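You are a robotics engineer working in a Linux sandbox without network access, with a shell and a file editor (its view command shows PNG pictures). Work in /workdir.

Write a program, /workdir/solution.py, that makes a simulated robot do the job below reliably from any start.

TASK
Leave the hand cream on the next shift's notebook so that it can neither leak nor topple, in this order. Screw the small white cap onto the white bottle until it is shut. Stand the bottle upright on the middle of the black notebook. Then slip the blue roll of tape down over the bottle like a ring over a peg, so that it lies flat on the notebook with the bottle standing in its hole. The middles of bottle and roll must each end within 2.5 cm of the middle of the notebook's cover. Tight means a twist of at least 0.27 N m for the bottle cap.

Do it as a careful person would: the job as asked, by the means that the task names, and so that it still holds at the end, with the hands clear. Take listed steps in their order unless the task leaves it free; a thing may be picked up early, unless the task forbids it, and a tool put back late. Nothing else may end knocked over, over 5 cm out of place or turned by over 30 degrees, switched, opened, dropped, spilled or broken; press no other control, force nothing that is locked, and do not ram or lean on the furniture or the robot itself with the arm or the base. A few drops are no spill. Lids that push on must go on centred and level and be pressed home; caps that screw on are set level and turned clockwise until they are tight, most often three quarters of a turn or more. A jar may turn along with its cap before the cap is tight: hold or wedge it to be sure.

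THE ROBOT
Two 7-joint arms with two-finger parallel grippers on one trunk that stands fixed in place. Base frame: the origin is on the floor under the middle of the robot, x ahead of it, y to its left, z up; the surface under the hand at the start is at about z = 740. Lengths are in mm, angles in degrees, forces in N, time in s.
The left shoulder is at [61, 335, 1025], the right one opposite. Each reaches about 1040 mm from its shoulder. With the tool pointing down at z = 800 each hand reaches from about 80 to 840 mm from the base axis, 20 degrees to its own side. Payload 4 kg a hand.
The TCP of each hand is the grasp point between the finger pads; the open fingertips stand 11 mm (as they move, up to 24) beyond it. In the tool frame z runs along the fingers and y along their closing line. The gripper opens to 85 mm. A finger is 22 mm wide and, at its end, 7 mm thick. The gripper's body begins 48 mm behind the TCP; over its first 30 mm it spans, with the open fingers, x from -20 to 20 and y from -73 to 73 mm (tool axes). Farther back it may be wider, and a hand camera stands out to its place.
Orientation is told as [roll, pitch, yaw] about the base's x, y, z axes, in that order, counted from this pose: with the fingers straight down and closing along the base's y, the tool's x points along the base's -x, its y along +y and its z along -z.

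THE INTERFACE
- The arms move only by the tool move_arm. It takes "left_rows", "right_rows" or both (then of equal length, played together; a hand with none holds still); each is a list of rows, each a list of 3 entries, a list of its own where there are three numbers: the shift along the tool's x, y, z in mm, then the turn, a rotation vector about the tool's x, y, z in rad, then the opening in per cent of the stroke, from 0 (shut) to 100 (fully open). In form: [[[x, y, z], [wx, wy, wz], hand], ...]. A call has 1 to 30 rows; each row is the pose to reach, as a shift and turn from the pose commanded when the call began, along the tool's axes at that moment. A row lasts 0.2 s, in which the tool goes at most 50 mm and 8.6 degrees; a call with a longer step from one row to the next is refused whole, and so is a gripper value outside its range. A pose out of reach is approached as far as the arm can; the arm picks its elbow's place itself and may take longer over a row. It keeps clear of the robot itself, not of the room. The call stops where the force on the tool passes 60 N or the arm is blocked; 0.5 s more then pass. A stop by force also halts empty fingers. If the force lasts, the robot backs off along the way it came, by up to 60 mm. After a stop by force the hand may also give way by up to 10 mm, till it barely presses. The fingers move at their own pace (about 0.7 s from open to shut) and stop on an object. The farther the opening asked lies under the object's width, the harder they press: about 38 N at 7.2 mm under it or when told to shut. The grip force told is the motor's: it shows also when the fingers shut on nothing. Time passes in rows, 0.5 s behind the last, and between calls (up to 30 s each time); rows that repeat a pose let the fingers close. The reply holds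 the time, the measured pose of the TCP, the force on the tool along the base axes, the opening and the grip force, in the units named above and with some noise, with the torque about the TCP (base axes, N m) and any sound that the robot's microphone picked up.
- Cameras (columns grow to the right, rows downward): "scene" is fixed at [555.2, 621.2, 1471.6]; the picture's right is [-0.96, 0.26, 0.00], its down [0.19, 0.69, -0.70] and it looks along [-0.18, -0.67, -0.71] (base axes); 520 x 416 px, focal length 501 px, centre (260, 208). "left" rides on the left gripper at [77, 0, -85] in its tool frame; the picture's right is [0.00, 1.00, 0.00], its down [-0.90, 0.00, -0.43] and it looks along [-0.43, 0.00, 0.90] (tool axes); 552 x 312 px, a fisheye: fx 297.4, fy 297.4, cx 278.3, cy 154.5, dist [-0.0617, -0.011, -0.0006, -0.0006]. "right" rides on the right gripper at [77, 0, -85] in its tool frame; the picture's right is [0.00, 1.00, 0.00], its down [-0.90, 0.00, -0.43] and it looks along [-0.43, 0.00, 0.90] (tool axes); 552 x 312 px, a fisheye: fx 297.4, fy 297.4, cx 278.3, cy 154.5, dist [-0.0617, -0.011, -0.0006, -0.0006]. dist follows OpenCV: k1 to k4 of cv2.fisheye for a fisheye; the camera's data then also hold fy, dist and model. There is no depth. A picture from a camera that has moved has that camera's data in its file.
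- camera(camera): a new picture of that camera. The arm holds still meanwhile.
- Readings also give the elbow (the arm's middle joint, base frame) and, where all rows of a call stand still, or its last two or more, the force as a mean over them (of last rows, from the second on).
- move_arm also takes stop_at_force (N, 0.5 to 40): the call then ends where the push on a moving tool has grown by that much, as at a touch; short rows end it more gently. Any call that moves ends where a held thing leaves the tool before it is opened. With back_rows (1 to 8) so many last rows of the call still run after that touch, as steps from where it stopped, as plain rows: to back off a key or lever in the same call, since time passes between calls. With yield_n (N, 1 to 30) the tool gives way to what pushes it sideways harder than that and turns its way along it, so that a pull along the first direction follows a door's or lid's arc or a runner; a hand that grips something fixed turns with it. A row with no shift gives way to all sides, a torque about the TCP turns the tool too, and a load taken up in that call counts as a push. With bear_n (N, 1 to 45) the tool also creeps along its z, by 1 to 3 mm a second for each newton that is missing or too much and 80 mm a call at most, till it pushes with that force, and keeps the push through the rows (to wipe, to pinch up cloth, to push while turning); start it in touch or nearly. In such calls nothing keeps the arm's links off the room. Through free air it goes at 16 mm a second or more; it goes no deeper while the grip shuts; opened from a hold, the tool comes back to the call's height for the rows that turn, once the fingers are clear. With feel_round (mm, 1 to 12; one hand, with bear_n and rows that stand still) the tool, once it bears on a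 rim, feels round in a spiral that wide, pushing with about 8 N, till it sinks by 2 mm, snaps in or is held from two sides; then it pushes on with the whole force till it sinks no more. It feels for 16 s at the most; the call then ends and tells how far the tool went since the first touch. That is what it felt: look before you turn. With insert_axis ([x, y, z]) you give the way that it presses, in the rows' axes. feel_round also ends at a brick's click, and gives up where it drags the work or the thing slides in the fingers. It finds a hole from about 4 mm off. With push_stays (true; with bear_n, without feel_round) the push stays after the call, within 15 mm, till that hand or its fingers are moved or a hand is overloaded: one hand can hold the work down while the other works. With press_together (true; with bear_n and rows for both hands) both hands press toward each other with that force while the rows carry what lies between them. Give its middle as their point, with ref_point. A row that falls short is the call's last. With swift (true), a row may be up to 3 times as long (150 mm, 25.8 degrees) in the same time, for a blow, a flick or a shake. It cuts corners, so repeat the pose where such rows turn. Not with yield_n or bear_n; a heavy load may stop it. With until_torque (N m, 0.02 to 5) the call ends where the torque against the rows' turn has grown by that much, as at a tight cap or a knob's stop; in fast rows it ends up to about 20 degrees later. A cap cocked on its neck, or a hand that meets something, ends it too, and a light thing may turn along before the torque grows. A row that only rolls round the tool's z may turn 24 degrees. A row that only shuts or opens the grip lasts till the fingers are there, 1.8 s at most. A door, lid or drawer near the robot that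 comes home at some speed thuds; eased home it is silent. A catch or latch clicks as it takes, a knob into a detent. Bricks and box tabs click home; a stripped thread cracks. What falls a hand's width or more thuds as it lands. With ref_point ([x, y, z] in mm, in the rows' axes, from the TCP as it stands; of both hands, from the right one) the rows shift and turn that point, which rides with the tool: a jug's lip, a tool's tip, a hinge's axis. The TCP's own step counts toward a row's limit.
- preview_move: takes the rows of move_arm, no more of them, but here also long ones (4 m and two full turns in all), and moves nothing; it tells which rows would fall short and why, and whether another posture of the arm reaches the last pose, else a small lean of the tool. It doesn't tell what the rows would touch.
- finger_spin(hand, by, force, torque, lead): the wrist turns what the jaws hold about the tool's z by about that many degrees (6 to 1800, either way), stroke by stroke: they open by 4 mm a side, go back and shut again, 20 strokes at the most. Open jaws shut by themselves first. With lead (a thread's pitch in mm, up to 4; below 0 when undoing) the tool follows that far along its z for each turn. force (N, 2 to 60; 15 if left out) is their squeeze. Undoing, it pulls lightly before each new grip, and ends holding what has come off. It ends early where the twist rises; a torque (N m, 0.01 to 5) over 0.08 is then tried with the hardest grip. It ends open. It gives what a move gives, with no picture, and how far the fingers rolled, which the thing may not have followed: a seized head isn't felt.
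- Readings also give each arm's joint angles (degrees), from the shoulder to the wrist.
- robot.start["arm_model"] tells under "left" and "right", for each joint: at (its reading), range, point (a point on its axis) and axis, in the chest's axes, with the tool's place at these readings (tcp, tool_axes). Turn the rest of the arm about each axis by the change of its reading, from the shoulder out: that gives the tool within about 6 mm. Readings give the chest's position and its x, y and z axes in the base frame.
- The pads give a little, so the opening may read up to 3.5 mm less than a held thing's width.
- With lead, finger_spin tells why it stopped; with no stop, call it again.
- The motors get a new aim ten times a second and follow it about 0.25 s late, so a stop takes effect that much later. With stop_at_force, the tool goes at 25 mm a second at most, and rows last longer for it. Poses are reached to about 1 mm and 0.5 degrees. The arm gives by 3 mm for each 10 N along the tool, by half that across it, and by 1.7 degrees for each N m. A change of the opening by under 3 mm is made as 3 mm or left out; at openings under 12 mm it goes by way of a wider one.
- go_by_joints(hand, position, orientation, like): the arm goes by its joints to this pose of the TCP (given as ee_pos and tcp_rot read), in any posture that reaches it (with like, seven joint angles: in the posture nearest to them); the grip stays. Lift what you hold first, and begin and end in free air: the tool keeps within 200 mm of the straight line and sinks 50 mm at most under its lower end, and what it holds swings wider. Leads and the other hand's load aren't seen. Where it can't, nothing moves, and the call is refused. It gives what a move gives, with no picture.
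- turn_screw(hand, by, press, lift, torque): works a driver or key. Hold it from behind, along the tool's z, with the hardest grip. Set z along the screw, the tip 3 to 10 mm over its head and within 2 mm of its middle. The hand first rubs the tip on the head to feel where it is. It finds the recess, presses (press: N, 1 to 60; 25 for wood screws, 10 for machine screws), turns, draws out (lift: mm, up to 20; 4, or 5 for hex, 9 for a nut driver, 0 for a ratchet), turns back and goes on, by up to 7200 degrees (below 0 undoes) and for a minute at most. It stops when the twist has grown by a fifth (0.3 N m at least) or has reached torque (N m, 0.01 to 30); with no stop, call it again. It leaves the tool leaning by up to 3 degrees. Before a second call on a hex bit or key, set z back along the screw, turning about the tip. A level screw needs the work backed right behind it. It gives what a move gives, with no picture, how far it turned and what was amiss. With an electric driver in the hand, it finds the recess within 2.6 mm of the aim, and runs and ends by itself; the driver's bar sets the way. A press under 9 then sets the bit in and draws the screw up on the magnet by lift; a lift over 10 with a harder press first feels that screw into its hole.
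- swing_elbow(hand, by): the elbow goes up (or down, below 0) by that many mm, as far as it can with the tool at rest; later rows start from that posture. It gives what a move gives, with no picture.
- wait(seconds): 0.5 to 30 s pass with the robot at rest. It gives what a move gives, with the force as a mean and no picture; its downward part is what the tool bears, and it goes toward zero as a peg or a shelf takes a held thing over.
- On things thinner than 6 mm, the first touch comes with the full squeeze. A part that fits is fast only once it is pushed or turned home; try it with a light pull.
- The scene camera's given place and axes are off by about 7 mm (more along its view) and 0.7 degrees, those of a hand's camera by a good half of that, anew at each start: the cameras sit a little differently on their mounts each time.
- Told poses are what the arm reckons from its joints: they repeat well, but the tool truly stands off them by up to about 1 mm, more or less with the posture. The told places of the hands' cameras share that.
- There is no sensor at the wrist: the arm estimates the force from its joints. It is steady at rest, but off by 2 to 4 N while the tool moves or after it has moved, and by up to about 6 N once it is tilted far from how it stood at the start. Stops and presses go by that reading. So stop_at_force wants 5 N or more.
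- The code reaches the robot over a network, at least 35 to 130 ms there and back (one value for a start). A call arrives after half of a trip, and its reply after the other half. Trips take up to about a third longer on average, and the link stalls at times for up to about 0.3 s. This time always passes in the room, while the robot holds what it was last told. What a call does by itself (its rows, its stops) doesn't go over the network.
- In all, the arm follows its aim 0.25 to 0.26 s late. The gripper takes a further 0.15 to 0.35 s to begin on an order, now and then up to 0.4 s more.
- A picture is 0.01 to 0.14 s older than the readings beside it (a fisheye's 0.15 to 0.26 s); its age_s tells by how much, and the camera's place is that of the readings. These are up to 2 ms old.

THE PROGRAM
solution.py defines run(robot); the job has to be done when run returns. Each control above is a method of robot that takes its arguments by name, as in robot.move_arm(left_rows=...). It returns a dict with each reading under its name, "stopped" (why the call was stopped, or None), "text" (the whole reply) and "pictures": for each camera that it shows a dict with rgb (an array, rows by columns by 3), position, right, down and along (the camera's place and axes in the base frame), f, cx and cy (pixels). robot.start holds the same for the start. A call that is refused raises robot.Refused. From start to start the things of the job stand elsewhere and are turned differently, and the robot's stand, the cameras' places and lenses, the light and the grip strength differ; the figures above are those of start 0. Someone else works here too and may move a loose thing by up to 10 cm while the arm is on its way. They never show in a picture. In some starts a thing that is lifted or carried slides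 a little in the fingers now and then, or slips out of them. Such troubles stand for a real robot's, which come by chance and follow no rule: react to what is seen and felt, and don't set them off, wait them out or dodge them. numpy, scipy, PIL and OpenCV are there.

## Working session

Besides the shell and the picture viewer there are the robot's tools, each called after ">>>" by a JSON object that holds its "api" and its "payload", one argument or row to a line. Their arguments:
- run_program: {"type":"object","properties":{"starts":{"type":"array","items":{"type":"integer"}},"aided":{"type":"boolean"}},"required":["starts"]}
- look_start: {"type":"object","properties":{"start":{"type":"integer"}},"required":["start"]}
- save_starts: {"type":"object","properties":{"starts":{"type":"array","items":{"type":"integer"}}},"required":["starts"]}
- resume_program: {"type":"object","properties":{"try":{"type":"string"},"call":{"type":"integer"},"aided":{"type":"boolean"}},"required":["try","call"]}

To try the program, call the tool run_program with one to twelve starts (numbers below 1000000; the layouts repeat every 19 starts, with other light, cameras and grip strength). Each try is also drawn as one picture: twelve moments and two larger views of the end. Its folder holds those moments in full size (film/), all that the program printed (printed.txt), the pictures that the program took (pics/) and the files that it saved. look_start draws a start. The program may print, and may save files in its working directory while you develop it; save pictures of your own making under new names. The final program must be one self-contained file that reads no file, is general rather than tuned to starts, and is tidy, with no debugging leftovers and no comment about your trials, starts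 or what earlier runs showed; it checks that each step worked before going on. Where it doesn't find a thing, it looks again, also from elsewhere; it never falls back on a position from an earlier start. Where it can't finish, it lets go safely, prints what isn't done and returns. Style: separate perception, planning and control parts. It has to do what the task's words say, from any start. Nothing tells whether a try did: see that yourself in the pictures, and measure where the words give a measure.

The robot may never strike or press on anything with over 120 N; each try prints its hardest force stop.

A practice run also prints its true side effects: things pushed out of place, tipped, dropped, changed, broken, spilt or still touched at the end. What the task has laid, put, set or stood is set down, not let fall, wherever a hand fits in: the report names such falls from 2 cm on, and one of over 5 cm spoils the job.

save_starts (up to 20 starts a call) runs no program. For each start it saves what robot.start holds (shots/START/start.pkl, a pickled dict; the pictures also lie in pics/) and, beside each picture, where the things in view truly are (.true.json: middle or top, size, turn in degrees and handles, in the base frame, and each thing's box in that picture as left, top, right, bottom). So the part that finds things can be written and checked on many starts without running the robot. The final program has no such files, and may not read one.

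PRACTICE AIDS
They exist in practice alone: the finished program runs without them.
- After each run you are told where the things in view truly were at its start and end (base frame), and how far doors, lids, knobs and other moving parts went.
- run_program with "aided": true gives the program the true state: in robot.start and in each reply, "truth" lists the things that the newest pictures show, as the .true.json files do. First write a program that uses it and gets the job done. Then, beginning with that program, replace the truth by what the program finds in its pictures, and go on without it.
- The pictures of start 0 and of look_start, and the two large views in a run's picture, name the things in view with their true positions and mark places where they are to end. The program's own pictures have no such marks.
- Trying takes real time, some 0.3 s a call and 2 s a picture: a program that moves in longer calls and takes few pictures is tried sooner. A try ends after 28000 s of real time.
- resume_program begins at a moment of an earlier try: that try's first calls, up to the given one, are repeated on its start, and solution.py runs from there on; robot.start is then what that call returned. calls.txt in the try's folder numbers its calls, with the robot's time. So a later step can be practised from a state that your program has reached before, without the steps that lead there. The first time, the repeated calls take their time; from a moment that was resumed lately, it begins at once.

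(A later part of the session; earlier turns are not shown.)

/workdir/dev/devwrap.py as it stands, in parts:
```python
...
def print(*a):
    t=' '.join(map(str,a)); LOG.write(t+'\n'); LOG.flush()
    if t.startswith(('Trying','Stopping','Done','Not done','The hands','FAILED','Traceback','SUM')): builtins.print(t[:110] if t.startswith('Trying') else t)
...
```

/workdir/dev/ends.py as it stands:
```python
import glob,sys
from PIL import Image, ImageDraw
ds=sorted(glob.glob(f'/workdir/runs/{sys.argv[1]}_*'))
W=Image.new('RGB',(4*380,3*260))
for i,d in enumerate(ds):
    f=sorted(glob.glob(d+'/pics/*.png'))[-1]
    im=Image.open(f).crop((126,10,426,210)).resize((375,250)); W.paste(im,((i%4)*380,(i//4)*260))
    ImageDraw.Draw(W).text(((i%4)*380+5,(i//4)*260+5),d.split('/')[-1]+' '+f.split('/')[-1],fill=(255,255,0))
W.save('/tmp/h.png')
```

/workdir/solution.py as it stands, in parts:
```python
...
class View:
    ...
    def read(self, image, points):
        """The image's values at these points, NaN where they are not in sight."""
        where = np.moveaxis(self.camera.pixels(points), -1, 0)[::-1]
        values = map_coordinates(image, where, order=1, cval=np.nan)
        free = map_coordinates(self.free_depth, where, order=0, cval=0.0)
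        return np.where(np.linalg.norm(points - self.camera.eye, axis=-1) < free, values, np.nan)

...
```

View /tmp/h.png

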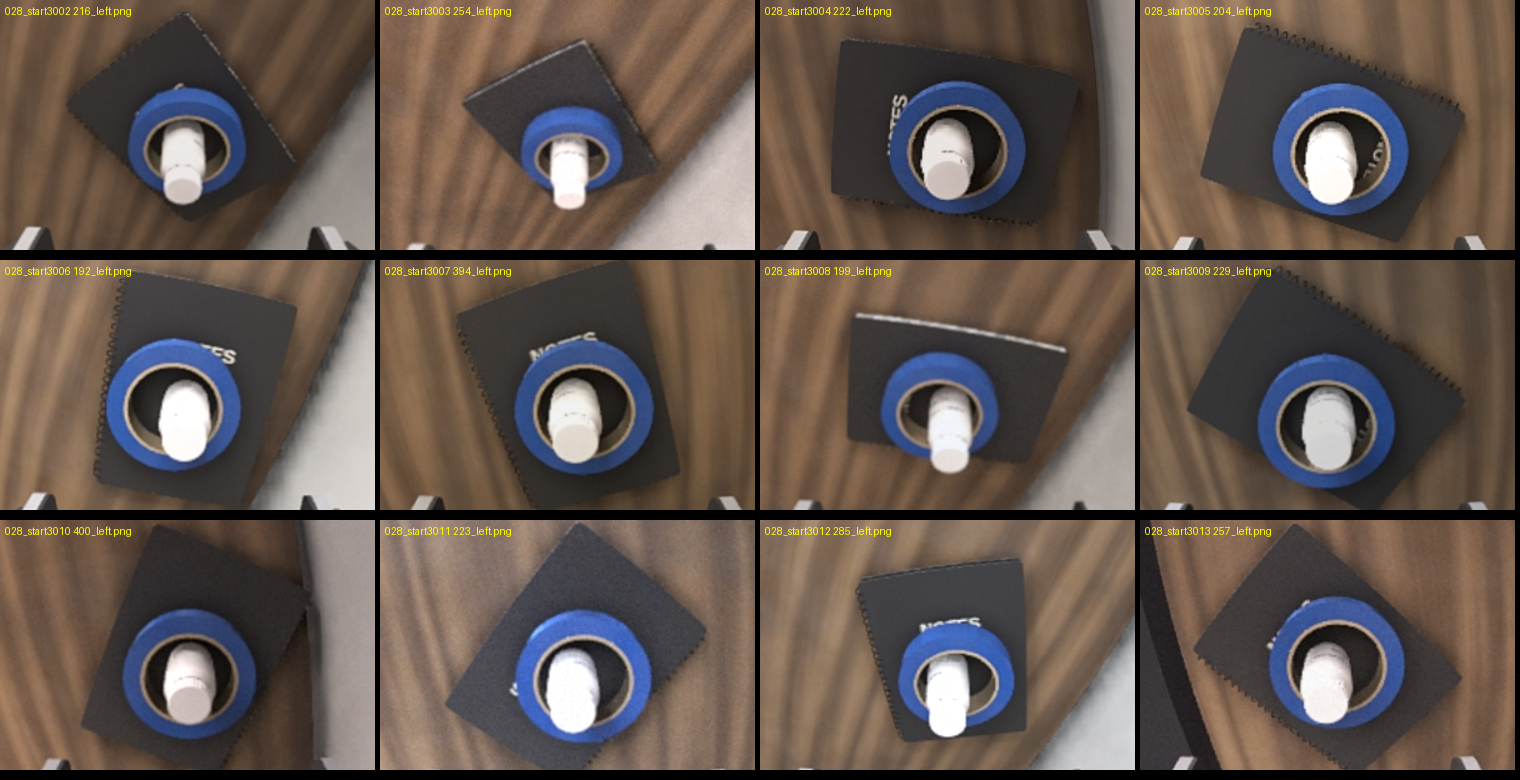

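View /workdir/runs/028_start3010/film.png

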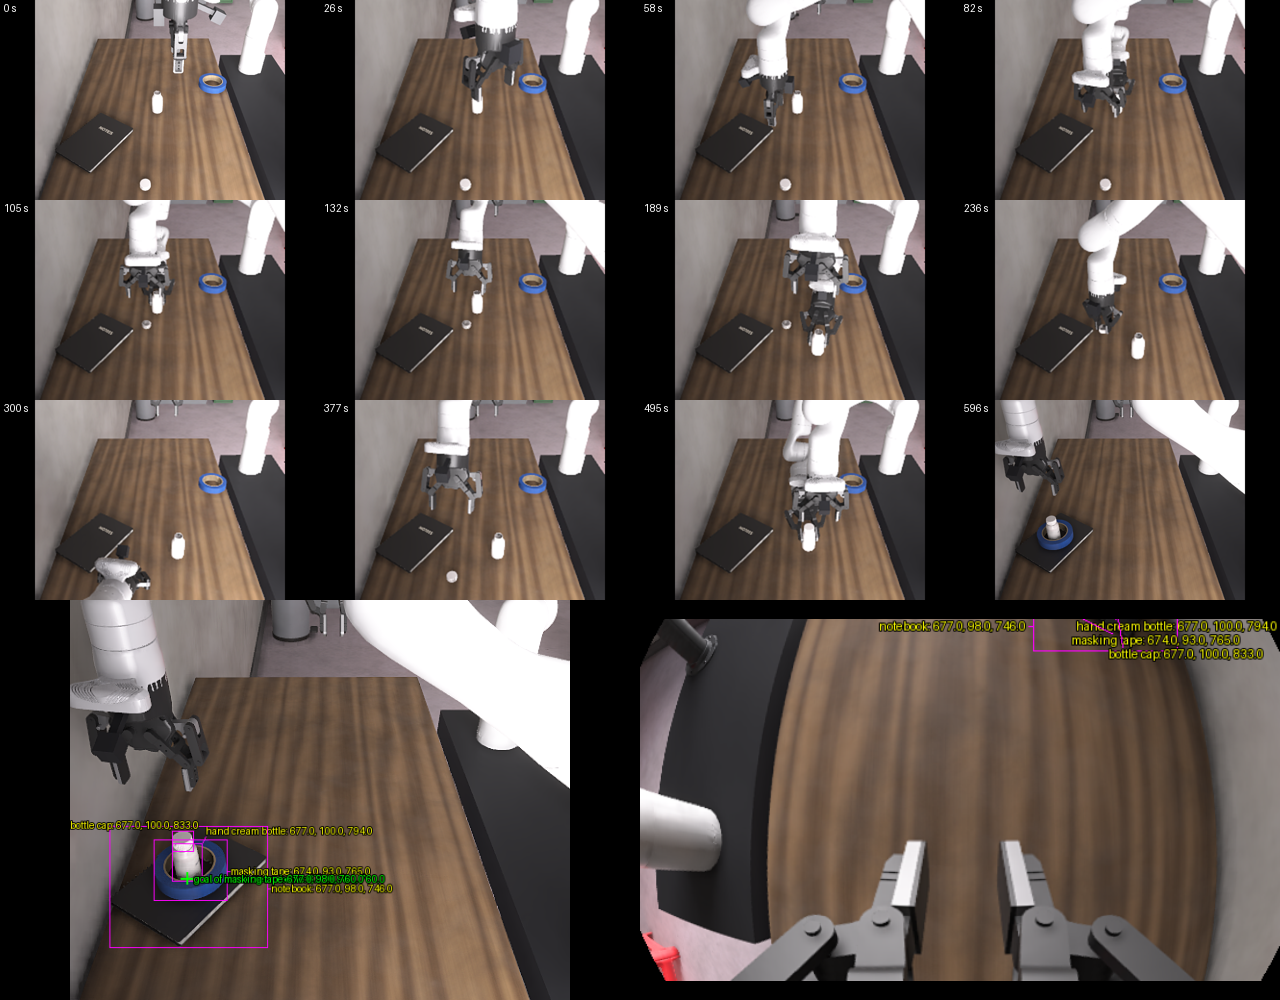

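>>> {"api": "run_program", "payload": {
  "starts": [3014,3015,3016,3017,3018,3019,3020,40001,50002,60003,70004,80005]
}}

```text
start 3014: the program ran to its end; ended at 417 s after 279 calls; force stops 0; side effects: none; picture: runs/029_start3014/film.png
truly, at the start (base frame, mm): hand cream bottle middle [467.0, 354.0, 781.0], turned 118.0 degrees; notebook middle [566.0, 2.0, 746.0], turned 102.0 degrees; masking tape middle [674.0, -350.0, 752.0], turned 164.0 degrees; bottle cap middle [510.0, 270.0, 747.0], turned 90.0 degrees
truly, at the end (base frame, mm): hand cream bottle middle [565.0, 2.0, 794.0], turned 119.0 degrees; notebook middle [566.0, 2.0, 746.0], turned 102.0 degrees; masking tape middle [574.0, -5.0, 765.0], turned -162.0 degrees; bottle cap middle [565.0, 2.0, 833.0], turned -108.0 degrees
Trying again: the bottle has slid in the fingers.
Trying again: the bottle has slid in the fingers.
Trying again: the bottle has slid in the fingers.
Done: the cap is tight, the bottle stands 0 mm and the roll lies 11 mm from the notebook's middle.

start 3015: the program ran to its end; ended at 248 s after 154 calls; force stops 0; side effects: none; picture: runs/029_start3015/film.png
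truly, at the start (base frame, mm): hand cream bottle middle [635.0, 149.0, 781.0], turned 79.0 degrees; notebook middle [646.0, -21.0, 746.0], turned -78.0 degrees; masking tape middle [459.0, -341.0, 752.0], turned -87.0 degrees; bottle cap middle [510.0, 320.0, 747.0], turned 90.0 degrees
truly, at the end (base frame, mm): hand cream bottle middle [646.0, -25.0, 794.0], turned 87.0 degrees; notebook middle [646.0, -21.0, 746.0], turned -78.0 degrees; masking tape middle [652.0, -30.0, 765.0], turned -86.0 degrees; bottle cap middle [646.0, -25.0, 833.0], turned -155.0 degrees
Done: the cap is tight, the bottle stands 4 mm and the roll lies 3 mm from the notebook's middle.

start 3016: the program ran to its end; ended at 305 s after 211 calls; force stops 0; side effects: none; picture: runs/029_start3016/film.png
truly, at the start (base frame, mm): hand cream bottle middle [624.0, 337.0, 781.0], turned -98.0 degrees; notebook middle [395.0, -10.0, 746.0], turned -109.0 degrees; masking tape middle [471.0, -274.0, 752.0], turned -8.0 degrees; bottle cap middle [510.0, 320.0, 747.0], turned 90.0 degrees
truly, at the end (base frame, mm): hand cream bottle middle [392.0, -13.0, 794.0], turned -42.0 degrees; notebook middle [395.0, -10.0, 746.0], turned -109.0 degrees; masking tape middle [402.0, -17.0, 765.0], turned 26.0 degrees; bottle cap middle [392.0, -13.0, 833.0], turned -171.0 degrees
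Trying again: the right hand was stopped in row 6 (right hand): the held thing left the tool; the commanded pose is now the measured one.
Done: the cap is tight, the bottle stands 4 mm and the roll lies 10 mm from the notebook's middle.

start 3017: the program ran to its end; ended at 821 s after 528 calls; force stops 0; side effects: none; picture: runs/029_start3017/film.png
truly, at the start (base frame, mm): hand cream bottle middle [369.0, 365.0, 781.0], turned -120.0 degrees; notebook middle [461.0, -15.0, 746.0], turned -117.0 degrees; masking tape middle [525.0, -410.0, 752.0], turned 48.0 degrees; bottle cap middle [560.0, 320.0, 747.0], turned 90.0 degrees
truly, at the end (base frame, mm): hand cream bottle middle [459.0, -17.0, 794.0], turned -105.0 degrees; notebook middle [461.0, -15.0, 746.0], turned -117.0 degrees; masking tape middle [469.0, -19.0, 765.0], turned 100.0 degrees; bottle cap middle [459.0, -17.0, 833.0], turned -154.0 degrees
Trying again: the left hand was stopped in row 13 (left hand): the held thing left the tool; the commanded pose is now the measured one.
Trying again: the cap has slid in the fingers.
Trying again: the cap has slid in the fingers.
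Trying again: the cap has slid in the fingers.
Trying again: the cap has slid in the fingers.
Trying again: the bottle has slid in the fingers.
Trying again: the roll has moved.
Trying again: the roll is not where it was.
Trying again: the right hand was stopped in row 6 (right hand): the held thing left the tool; the commanded pose is now the measured one.
Done: the cap is tight, the bottle stands 3 mm and the roll lies 9 mm from the notebook's middle.

start 3018: the program ran to its end; ended at 421 s after 278 calls; force stops 0; side effects: none; picture: runs/029_start3018/film.png
truly, at the start (base frame, mm): hand cream bottle middle [547.0, 223.0, 781.0], turned 4.0 degrees; notebook middle [550.0, -72.0, 746.0], turned -19.0 degrees; masking tape middle [428.0, -436.0, 752.0], turned 41.0 degrees; bottle cap middle [510.0, 320.0, 747.0], turned 90.0 degrees
truly, at the end (base frame, mm): hand cream bottle middle [553.0, -74.0, 794.0], turned 0.0 degrees; notebook middle [550.0, -72.0, 746.0], turned -19.0 degrees; masking tape middle [562.0, -80.0, 765.0], turned 66.0 degrees; bottle cap middle [553.0, -74.0, 832.0], turned -154.0 degrees
Trying again: the left hand was stopped (left hand): the held thing left the tool; the commanded pose is now the measured one.
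Trying again: the bottle has slid in the fingers.
Trying again: the roll has slid in the fingers.
Done: the cap is tight, the bottle stands 2 mm and the roll lies 13 mm from the notebook's middle.

start 3019: the program ran to its end; ended at 272 s after 166 calls; force stops 0; side effects: none; picture: runs/029_start3019/film.png
truly, at the start (base frame, mm): hand cream bottle middle [555.0, 148.0, 781.0], turned 56.0 degrees; notebook middle [650.0, -17.0, 746.0], turned 51.0 degrees; masking tape middle [682.0, -333.0, 752.0], turned 153.0 degrees; bottle cap middle [560.0, 320.0, 747.0], turned 90.0 degrees
truly, at the end (base frame, mm): hand cream bottle middle [648.0, -19.0, 794.0], turned 24.0 degrees; notebook middle [650.0, -17.0, 746.0], turned 51.0 degrees; masking tape middle [652.0, -26.0, 765.0], turned 171.0 degrees; bottle cap middle [648.0, -19.0, 832.0], turned -178.0 degrees
Done: the cap is tight, the bottle stands 4 mm and the roll lies 10 mm from the notebook's middle.

start 3020: the program ran to its end; ended at 278 s after 202 calls; force stops 0; side effects: none; picture: runs/029_start3020/film.png
truly, at the start (base frame, mm): hand cream bottle middle [210.0, 80.0, 781.0], turned 63.0 degrees; notebook middle [428.0, 49.0, 746.0], turned 71.0 degrees; masking tape middle [573.0, -358.0, 752.0], turned 51.0 degrees; bottle cap middle [510.0, 220.0, 747.0], turned 90.0 degrees
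truly, at the end (base frame, mm): hand cream bottle middle [430.0, 48.0, 794.0], turned 25.0 degrees; notebook middle [428.0, 49.0, 746.0], turned 71.0 degrees; masking tape middle [440.0, 43.0, 765.0], turned 98.0 degrees; bottle cap middle [430.0, 48.0, 833.0], turned -129.0 degrees
Done: the cap is tight, the bottle stands 4 mm and the roll lies 14 mm from the notebook's middle.

start 40001: the program ran to its end; ended at 259 s after 175 calls; force stops 0; side effects: none; picture: runs/029_start40001/film.png
truly, at the start (base frame, mm): hand cream bottle middle [475.0, -14.0, 781.0], turned -89.0 degrees; notebook middle [693.0, -170.0, 746.0], turned 99.0 degrees; masking tape middle [632.0, -363.0, 752.0], turned 58.0 degrees; bottle cap middle [560.0, 220.0, 747.0], turned 90.0 degrees
truly, at the end (base frame, mm): hand cream bottle middle [692.0, -170.0, 794.0], turned -119.0 degrees; notebook middle [693.0, -170.0, 746.0], turned 99.0 degrees; masking tape middle [680.0, -173.0, 765.0], turned 57.0 degrees; bottle cap middle [692.0, -170.0, 833.0], turned -159.0 degrees
Trying again: the roll has moved.
Trying again: the roll has moved.
Done: the cap is tight, the bottle stands 1 mm and the roll lies 13 mm from the notebook's middle.

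start 50002: the program ran to its end; ended at 257 s after 159 calls; force stops 0; side effects: none; picture: runs/029_start50002/film.png
truly, at the start (base frame, mm): hand cream bottle middle [635.0, 149.0, 781.0], turned 79.0 degrees; notebook middle [646.0, -21.0, 746.0], turned -78.0 degrees; masking tape middle [459.0, -341.0, 752.0], turned -87.0 degrees; bottle cap middle [510.0, 320.0, 747.0], turned 90.0 degrees
truly, at the end (base frame, mm): hand cream bottle middle [648.0, -26.0, 794.0], turned 87.0 degrees; notebook middle [646.0, -21.0, 746.0], turned -78.0 degrees; masking tape middle [656.0, -34.0, 765.0], turned -85.0 degrees; bottle cap middle [648.0, -26.0, 833.0], turned -153.0 degrees
Done: the cap is tight, the bottle stands 2 mm and the roll lies 8 mm from the notebook's middle.

start 60003: the program ran to its end; ended at 327 s after 258 calls; force stops 0; side effects: none; picture: runs/029_start60003/film.png
truly, at the start (base frame, mm): hand cream bottle middle [309.0, 143.0, 781.0], turned -124.0 degrees; notebook middle [684.0, -209.0, 746.0], turned -131.0 degrees; masking tape middle [363.0, -224.0, 752.0], turned 162.0 degrees; bottle cap middle [560.0, 220.0, 747.0], turned 90.0 degrees
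truly, at the end (base frame, mm): hand cream bottle middle [683.0, -209.0, 794.0], turned -169.0 degrees; notebook middle [684.0, -209.0, 746.0], turned -131.0 degrees; masking tape middle [691.0, -212.0, 765.0], turned 159.0 degrees; bottle cap middle [683.0, -209.0, 832.0], turned -161.0 degrees
Trying again: the bottle has slid in the fingers.
Trying again: the roll has moved.
Trying again: the roll is not where it was.
Done: the cap is tight, the bottle stands 1 mm and the roll lies 9 mm from the notebook's middle.

start 70004: the program ran to its end; ended at 291 s after 184 calls; force stops 0; side effects: none; picture: runs/029_start70004/film.png
truly, at the start (base frame, mm): hand cream bottle middle [474.0, -51.0, 781.0], turned -3.0 degrees; notebook middle [677.0, 98.0, 746.0], turned 146.0 degrees; masking tape middle [245.0, -209.0, 752.0], turned -164.0 degrees; bottle cap middle [510.0, 270.0, 747.0], turned 90.0 degrees
truly, at the end (base frame, mm): hand cream bottle middle [678.0, 101.0, 794.0], turned -34.0 degrees; notebook middle [677.0, 98.0, 746.0], turned 146.0 degrees; masking tape middle [672.0, 92.0, 765.0], turned 78.0 degrees; bottle cap middle [678.0, 101.0, 833.0], turned -162.0 degrees
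Trying again: the roll is not where it was.
Done: the cap is tight, the bottle stands 3 mm and the roll lies 8 mm from the notebook's middle.

start 80005: the program ran to its end; ended at 302 s after 209 calls; force stops 0; side effects: none; picture: runs/029_start80005/film.png
truly, at the start (base frame, mm): hand cream bottle middle [369.0, 365.0, 781.0], turned -120.0 degrees; notebook middle [461.0, -15.0, 746.0], turned -117.0 degrees; masking tape middle [525.0, -410.0, 752.0], turned 48.0 degrees; bottle cap middle [560.0, 320.0, 747.0], turned 90.0 degrees
truly, at the end (base frame, mm): hand cream bottle middle [461.0, -15.0, 794.0], turned -109.0 degrees; notebook middle [461.0, -15.0, 746.0], turned -117.0 degrees; masking tape middle [471.0, -20.0, 765.0], turned 85.0 degrees; bottle cap middle [461.0, -15.0, 833.0], turned -128.0 degrees
Trying again: the roll has slid in the fingers.
Trying again: the roll has moved.
Done: the cap is tight, the bottle stands 1 mm and the roll lies 11 mm from the notebook's middle.
```

```bash
cd /workdir/dev; export OMP_NUM_THREADS=1 OPENBLAS_NUM_THREADS=1; python ends.py 029; cp /tmp/h.png /tmp/ends029.png; cmp ../solution.py final_v5.py && echo same; python - <<'E'
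import math,glob
from PIL import Image, ImageDraw
E={3002:(642,-125,646,-131,647,-130),3003:(683,-209,684,-209,689,-216),3004:(645,112,645,110,652,106),3005:(576,-96,576,-96,584,-101),3006:(682,80,682,80,673,75),3007:(457,-219,456,-220,464,-224),3008:(693,-170,693,-170,684,-175),3009:(543,-48,541,-43,538,-59),3010:(677,100,677,98,674,93),3011:(482,-122,483,-123,491,-127),3012:(625,-215,628,-217,635,-220),3013:(330,-15,329,-18,338,-14),
3014:(565,2,566,2,574,-5),3015:(646,-25,646,-21,652,-30),3016:(392,-13,395,-10,402,-17),3017:(459,-17,461,-15,469,-19),3018:(553,-74,550,-72,562,-80),3019:(648,-19,650,-17,652,-26),3020:(430,48,428,49,440,43),40001:(692,-170,693,-170,680,-173),50002:(648,-26,646,-21,656,-34),60003:(683,-209,684,-209,691,-212),70004:(678,101,677,98,672,92),80005:(461,-15,461,-15,471,-20)}
print(len(E),max(math.hypot(b-n,c-m) for b,c,n,m,r,s in E.values()),max(math.hypot(r-n,s-m) for b,c,n,m,r,s in E.values()))
P={d.split('start')[1]:open(d+'/printed.txt').read() for d in glob.glob('../runs/02[89]_*')}
for k in('slid','left the tool','roll has moved','roll is not where'): print(k,sorted(s for s in P if k in P[s]))
print('slid or dropped',len([s for s in P if 'slid' in P[s] or 'left the tool' in P[s]]),'roll elsewhere',len([s for s in P if 'roll has moved' in P[s] or 'roll is not' in P[s]]))
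rows=[Image.open(f'../runs/029_start{s}/film.png').crop((0,0,1280,600)).resize((853,400)) for s in(3016,3017,3018,70004)]
W=Image.new('RGB',(1706,800))
for i,r in enumerate(rows): W.paste(r,((i%2)*853,(i//2)*400))
W.save('/tmp/films.png')
E
```

```text
same
24 7.211102550927978 16.401219466856727
slid ['3007', '3012', '3013', '3014', '3017', '3018', '60003', '80005']
left the tool ['3010', '3016', '3017', '3018']
roll has moved ['3013', '3017', '40001', '60003', '80005']
roll is not where ['3011', '3017', '60003', '70004']
slid or dropped 10 roll elsewhere 7
```

View /tmp/ends029.png

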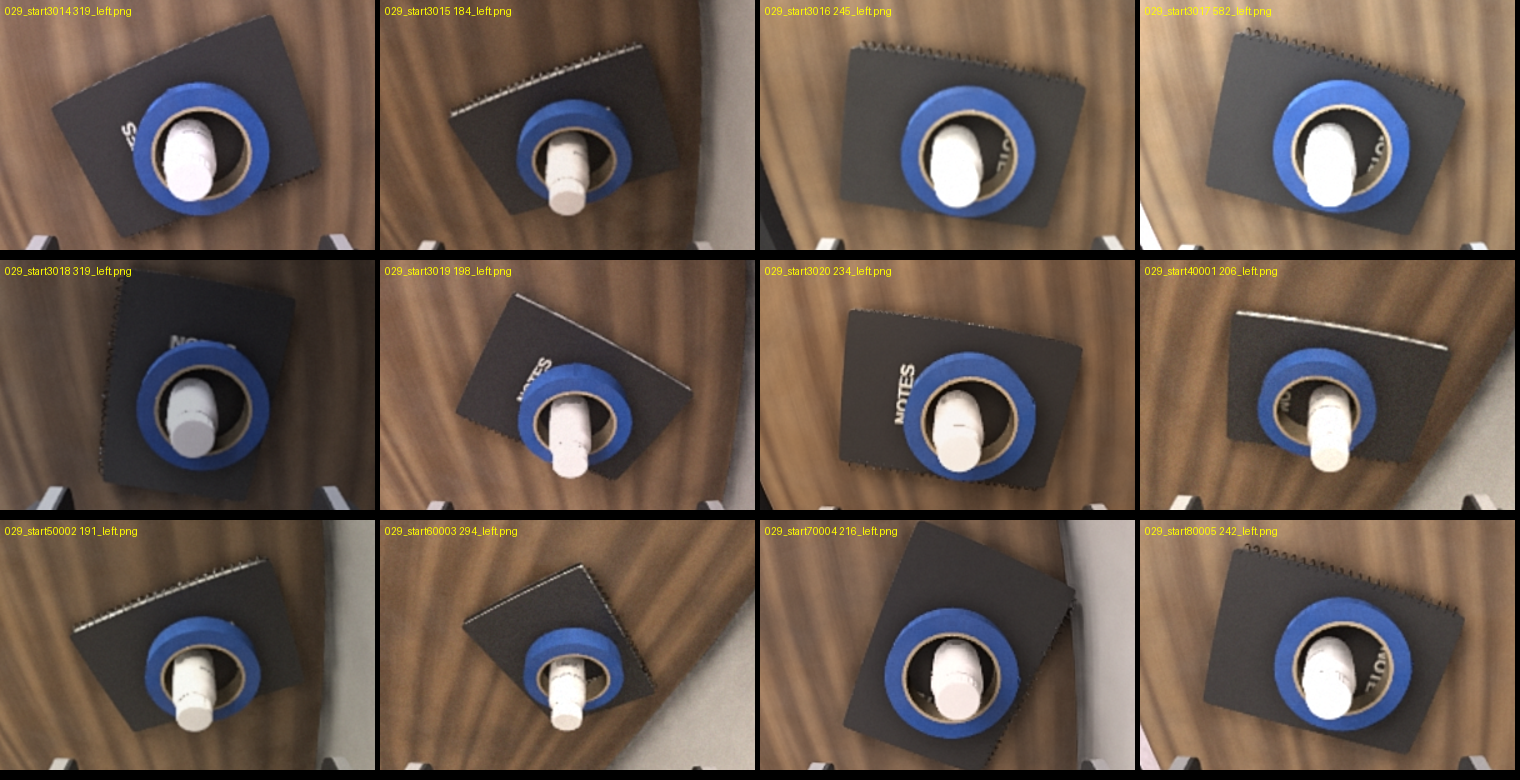

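View /tmp/films.png

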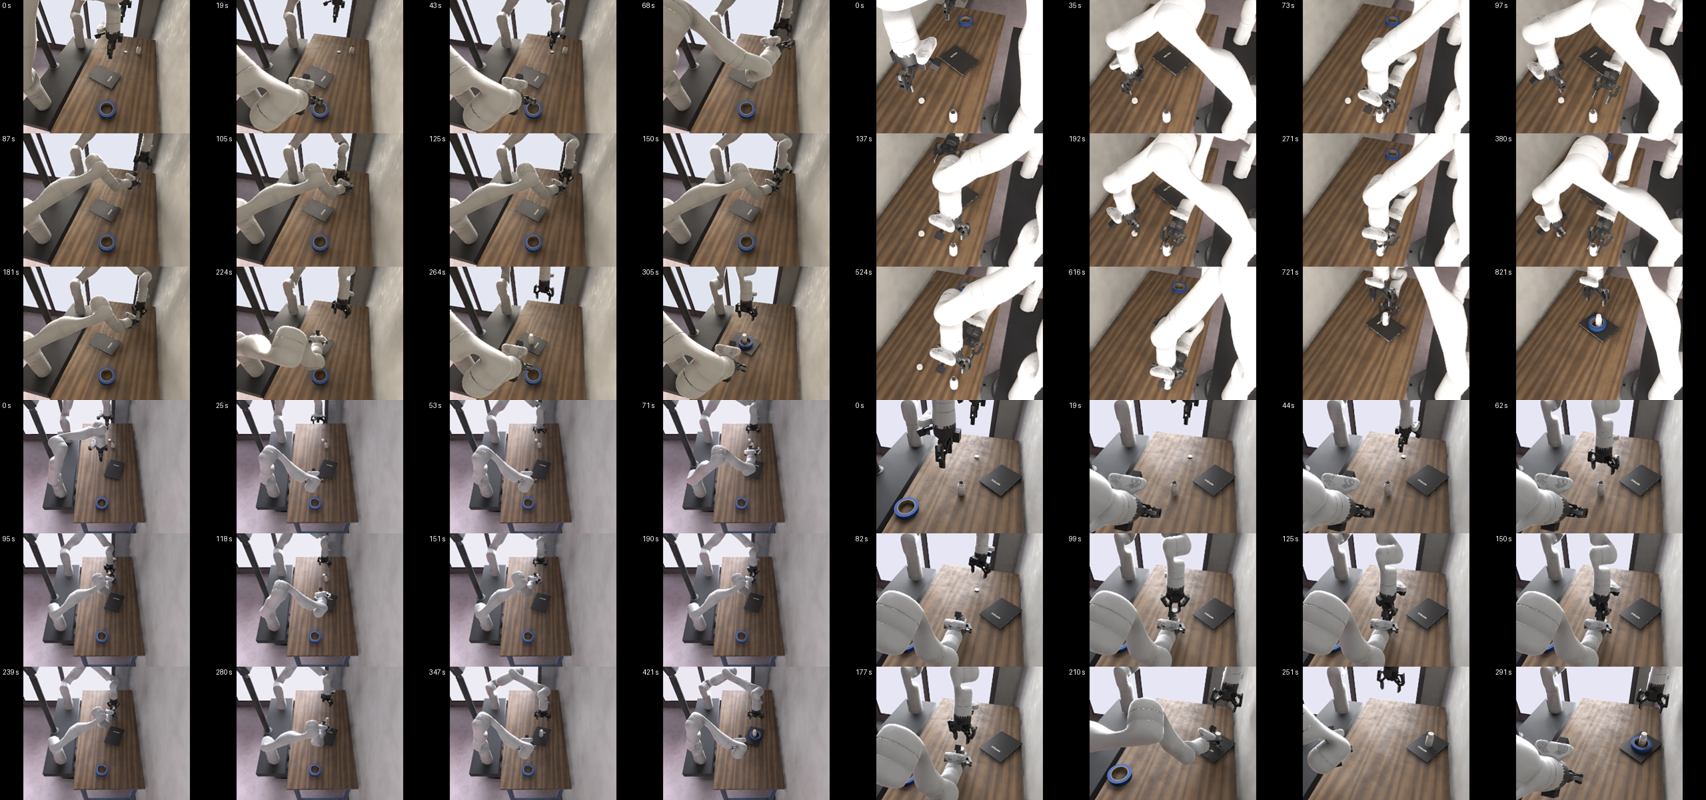

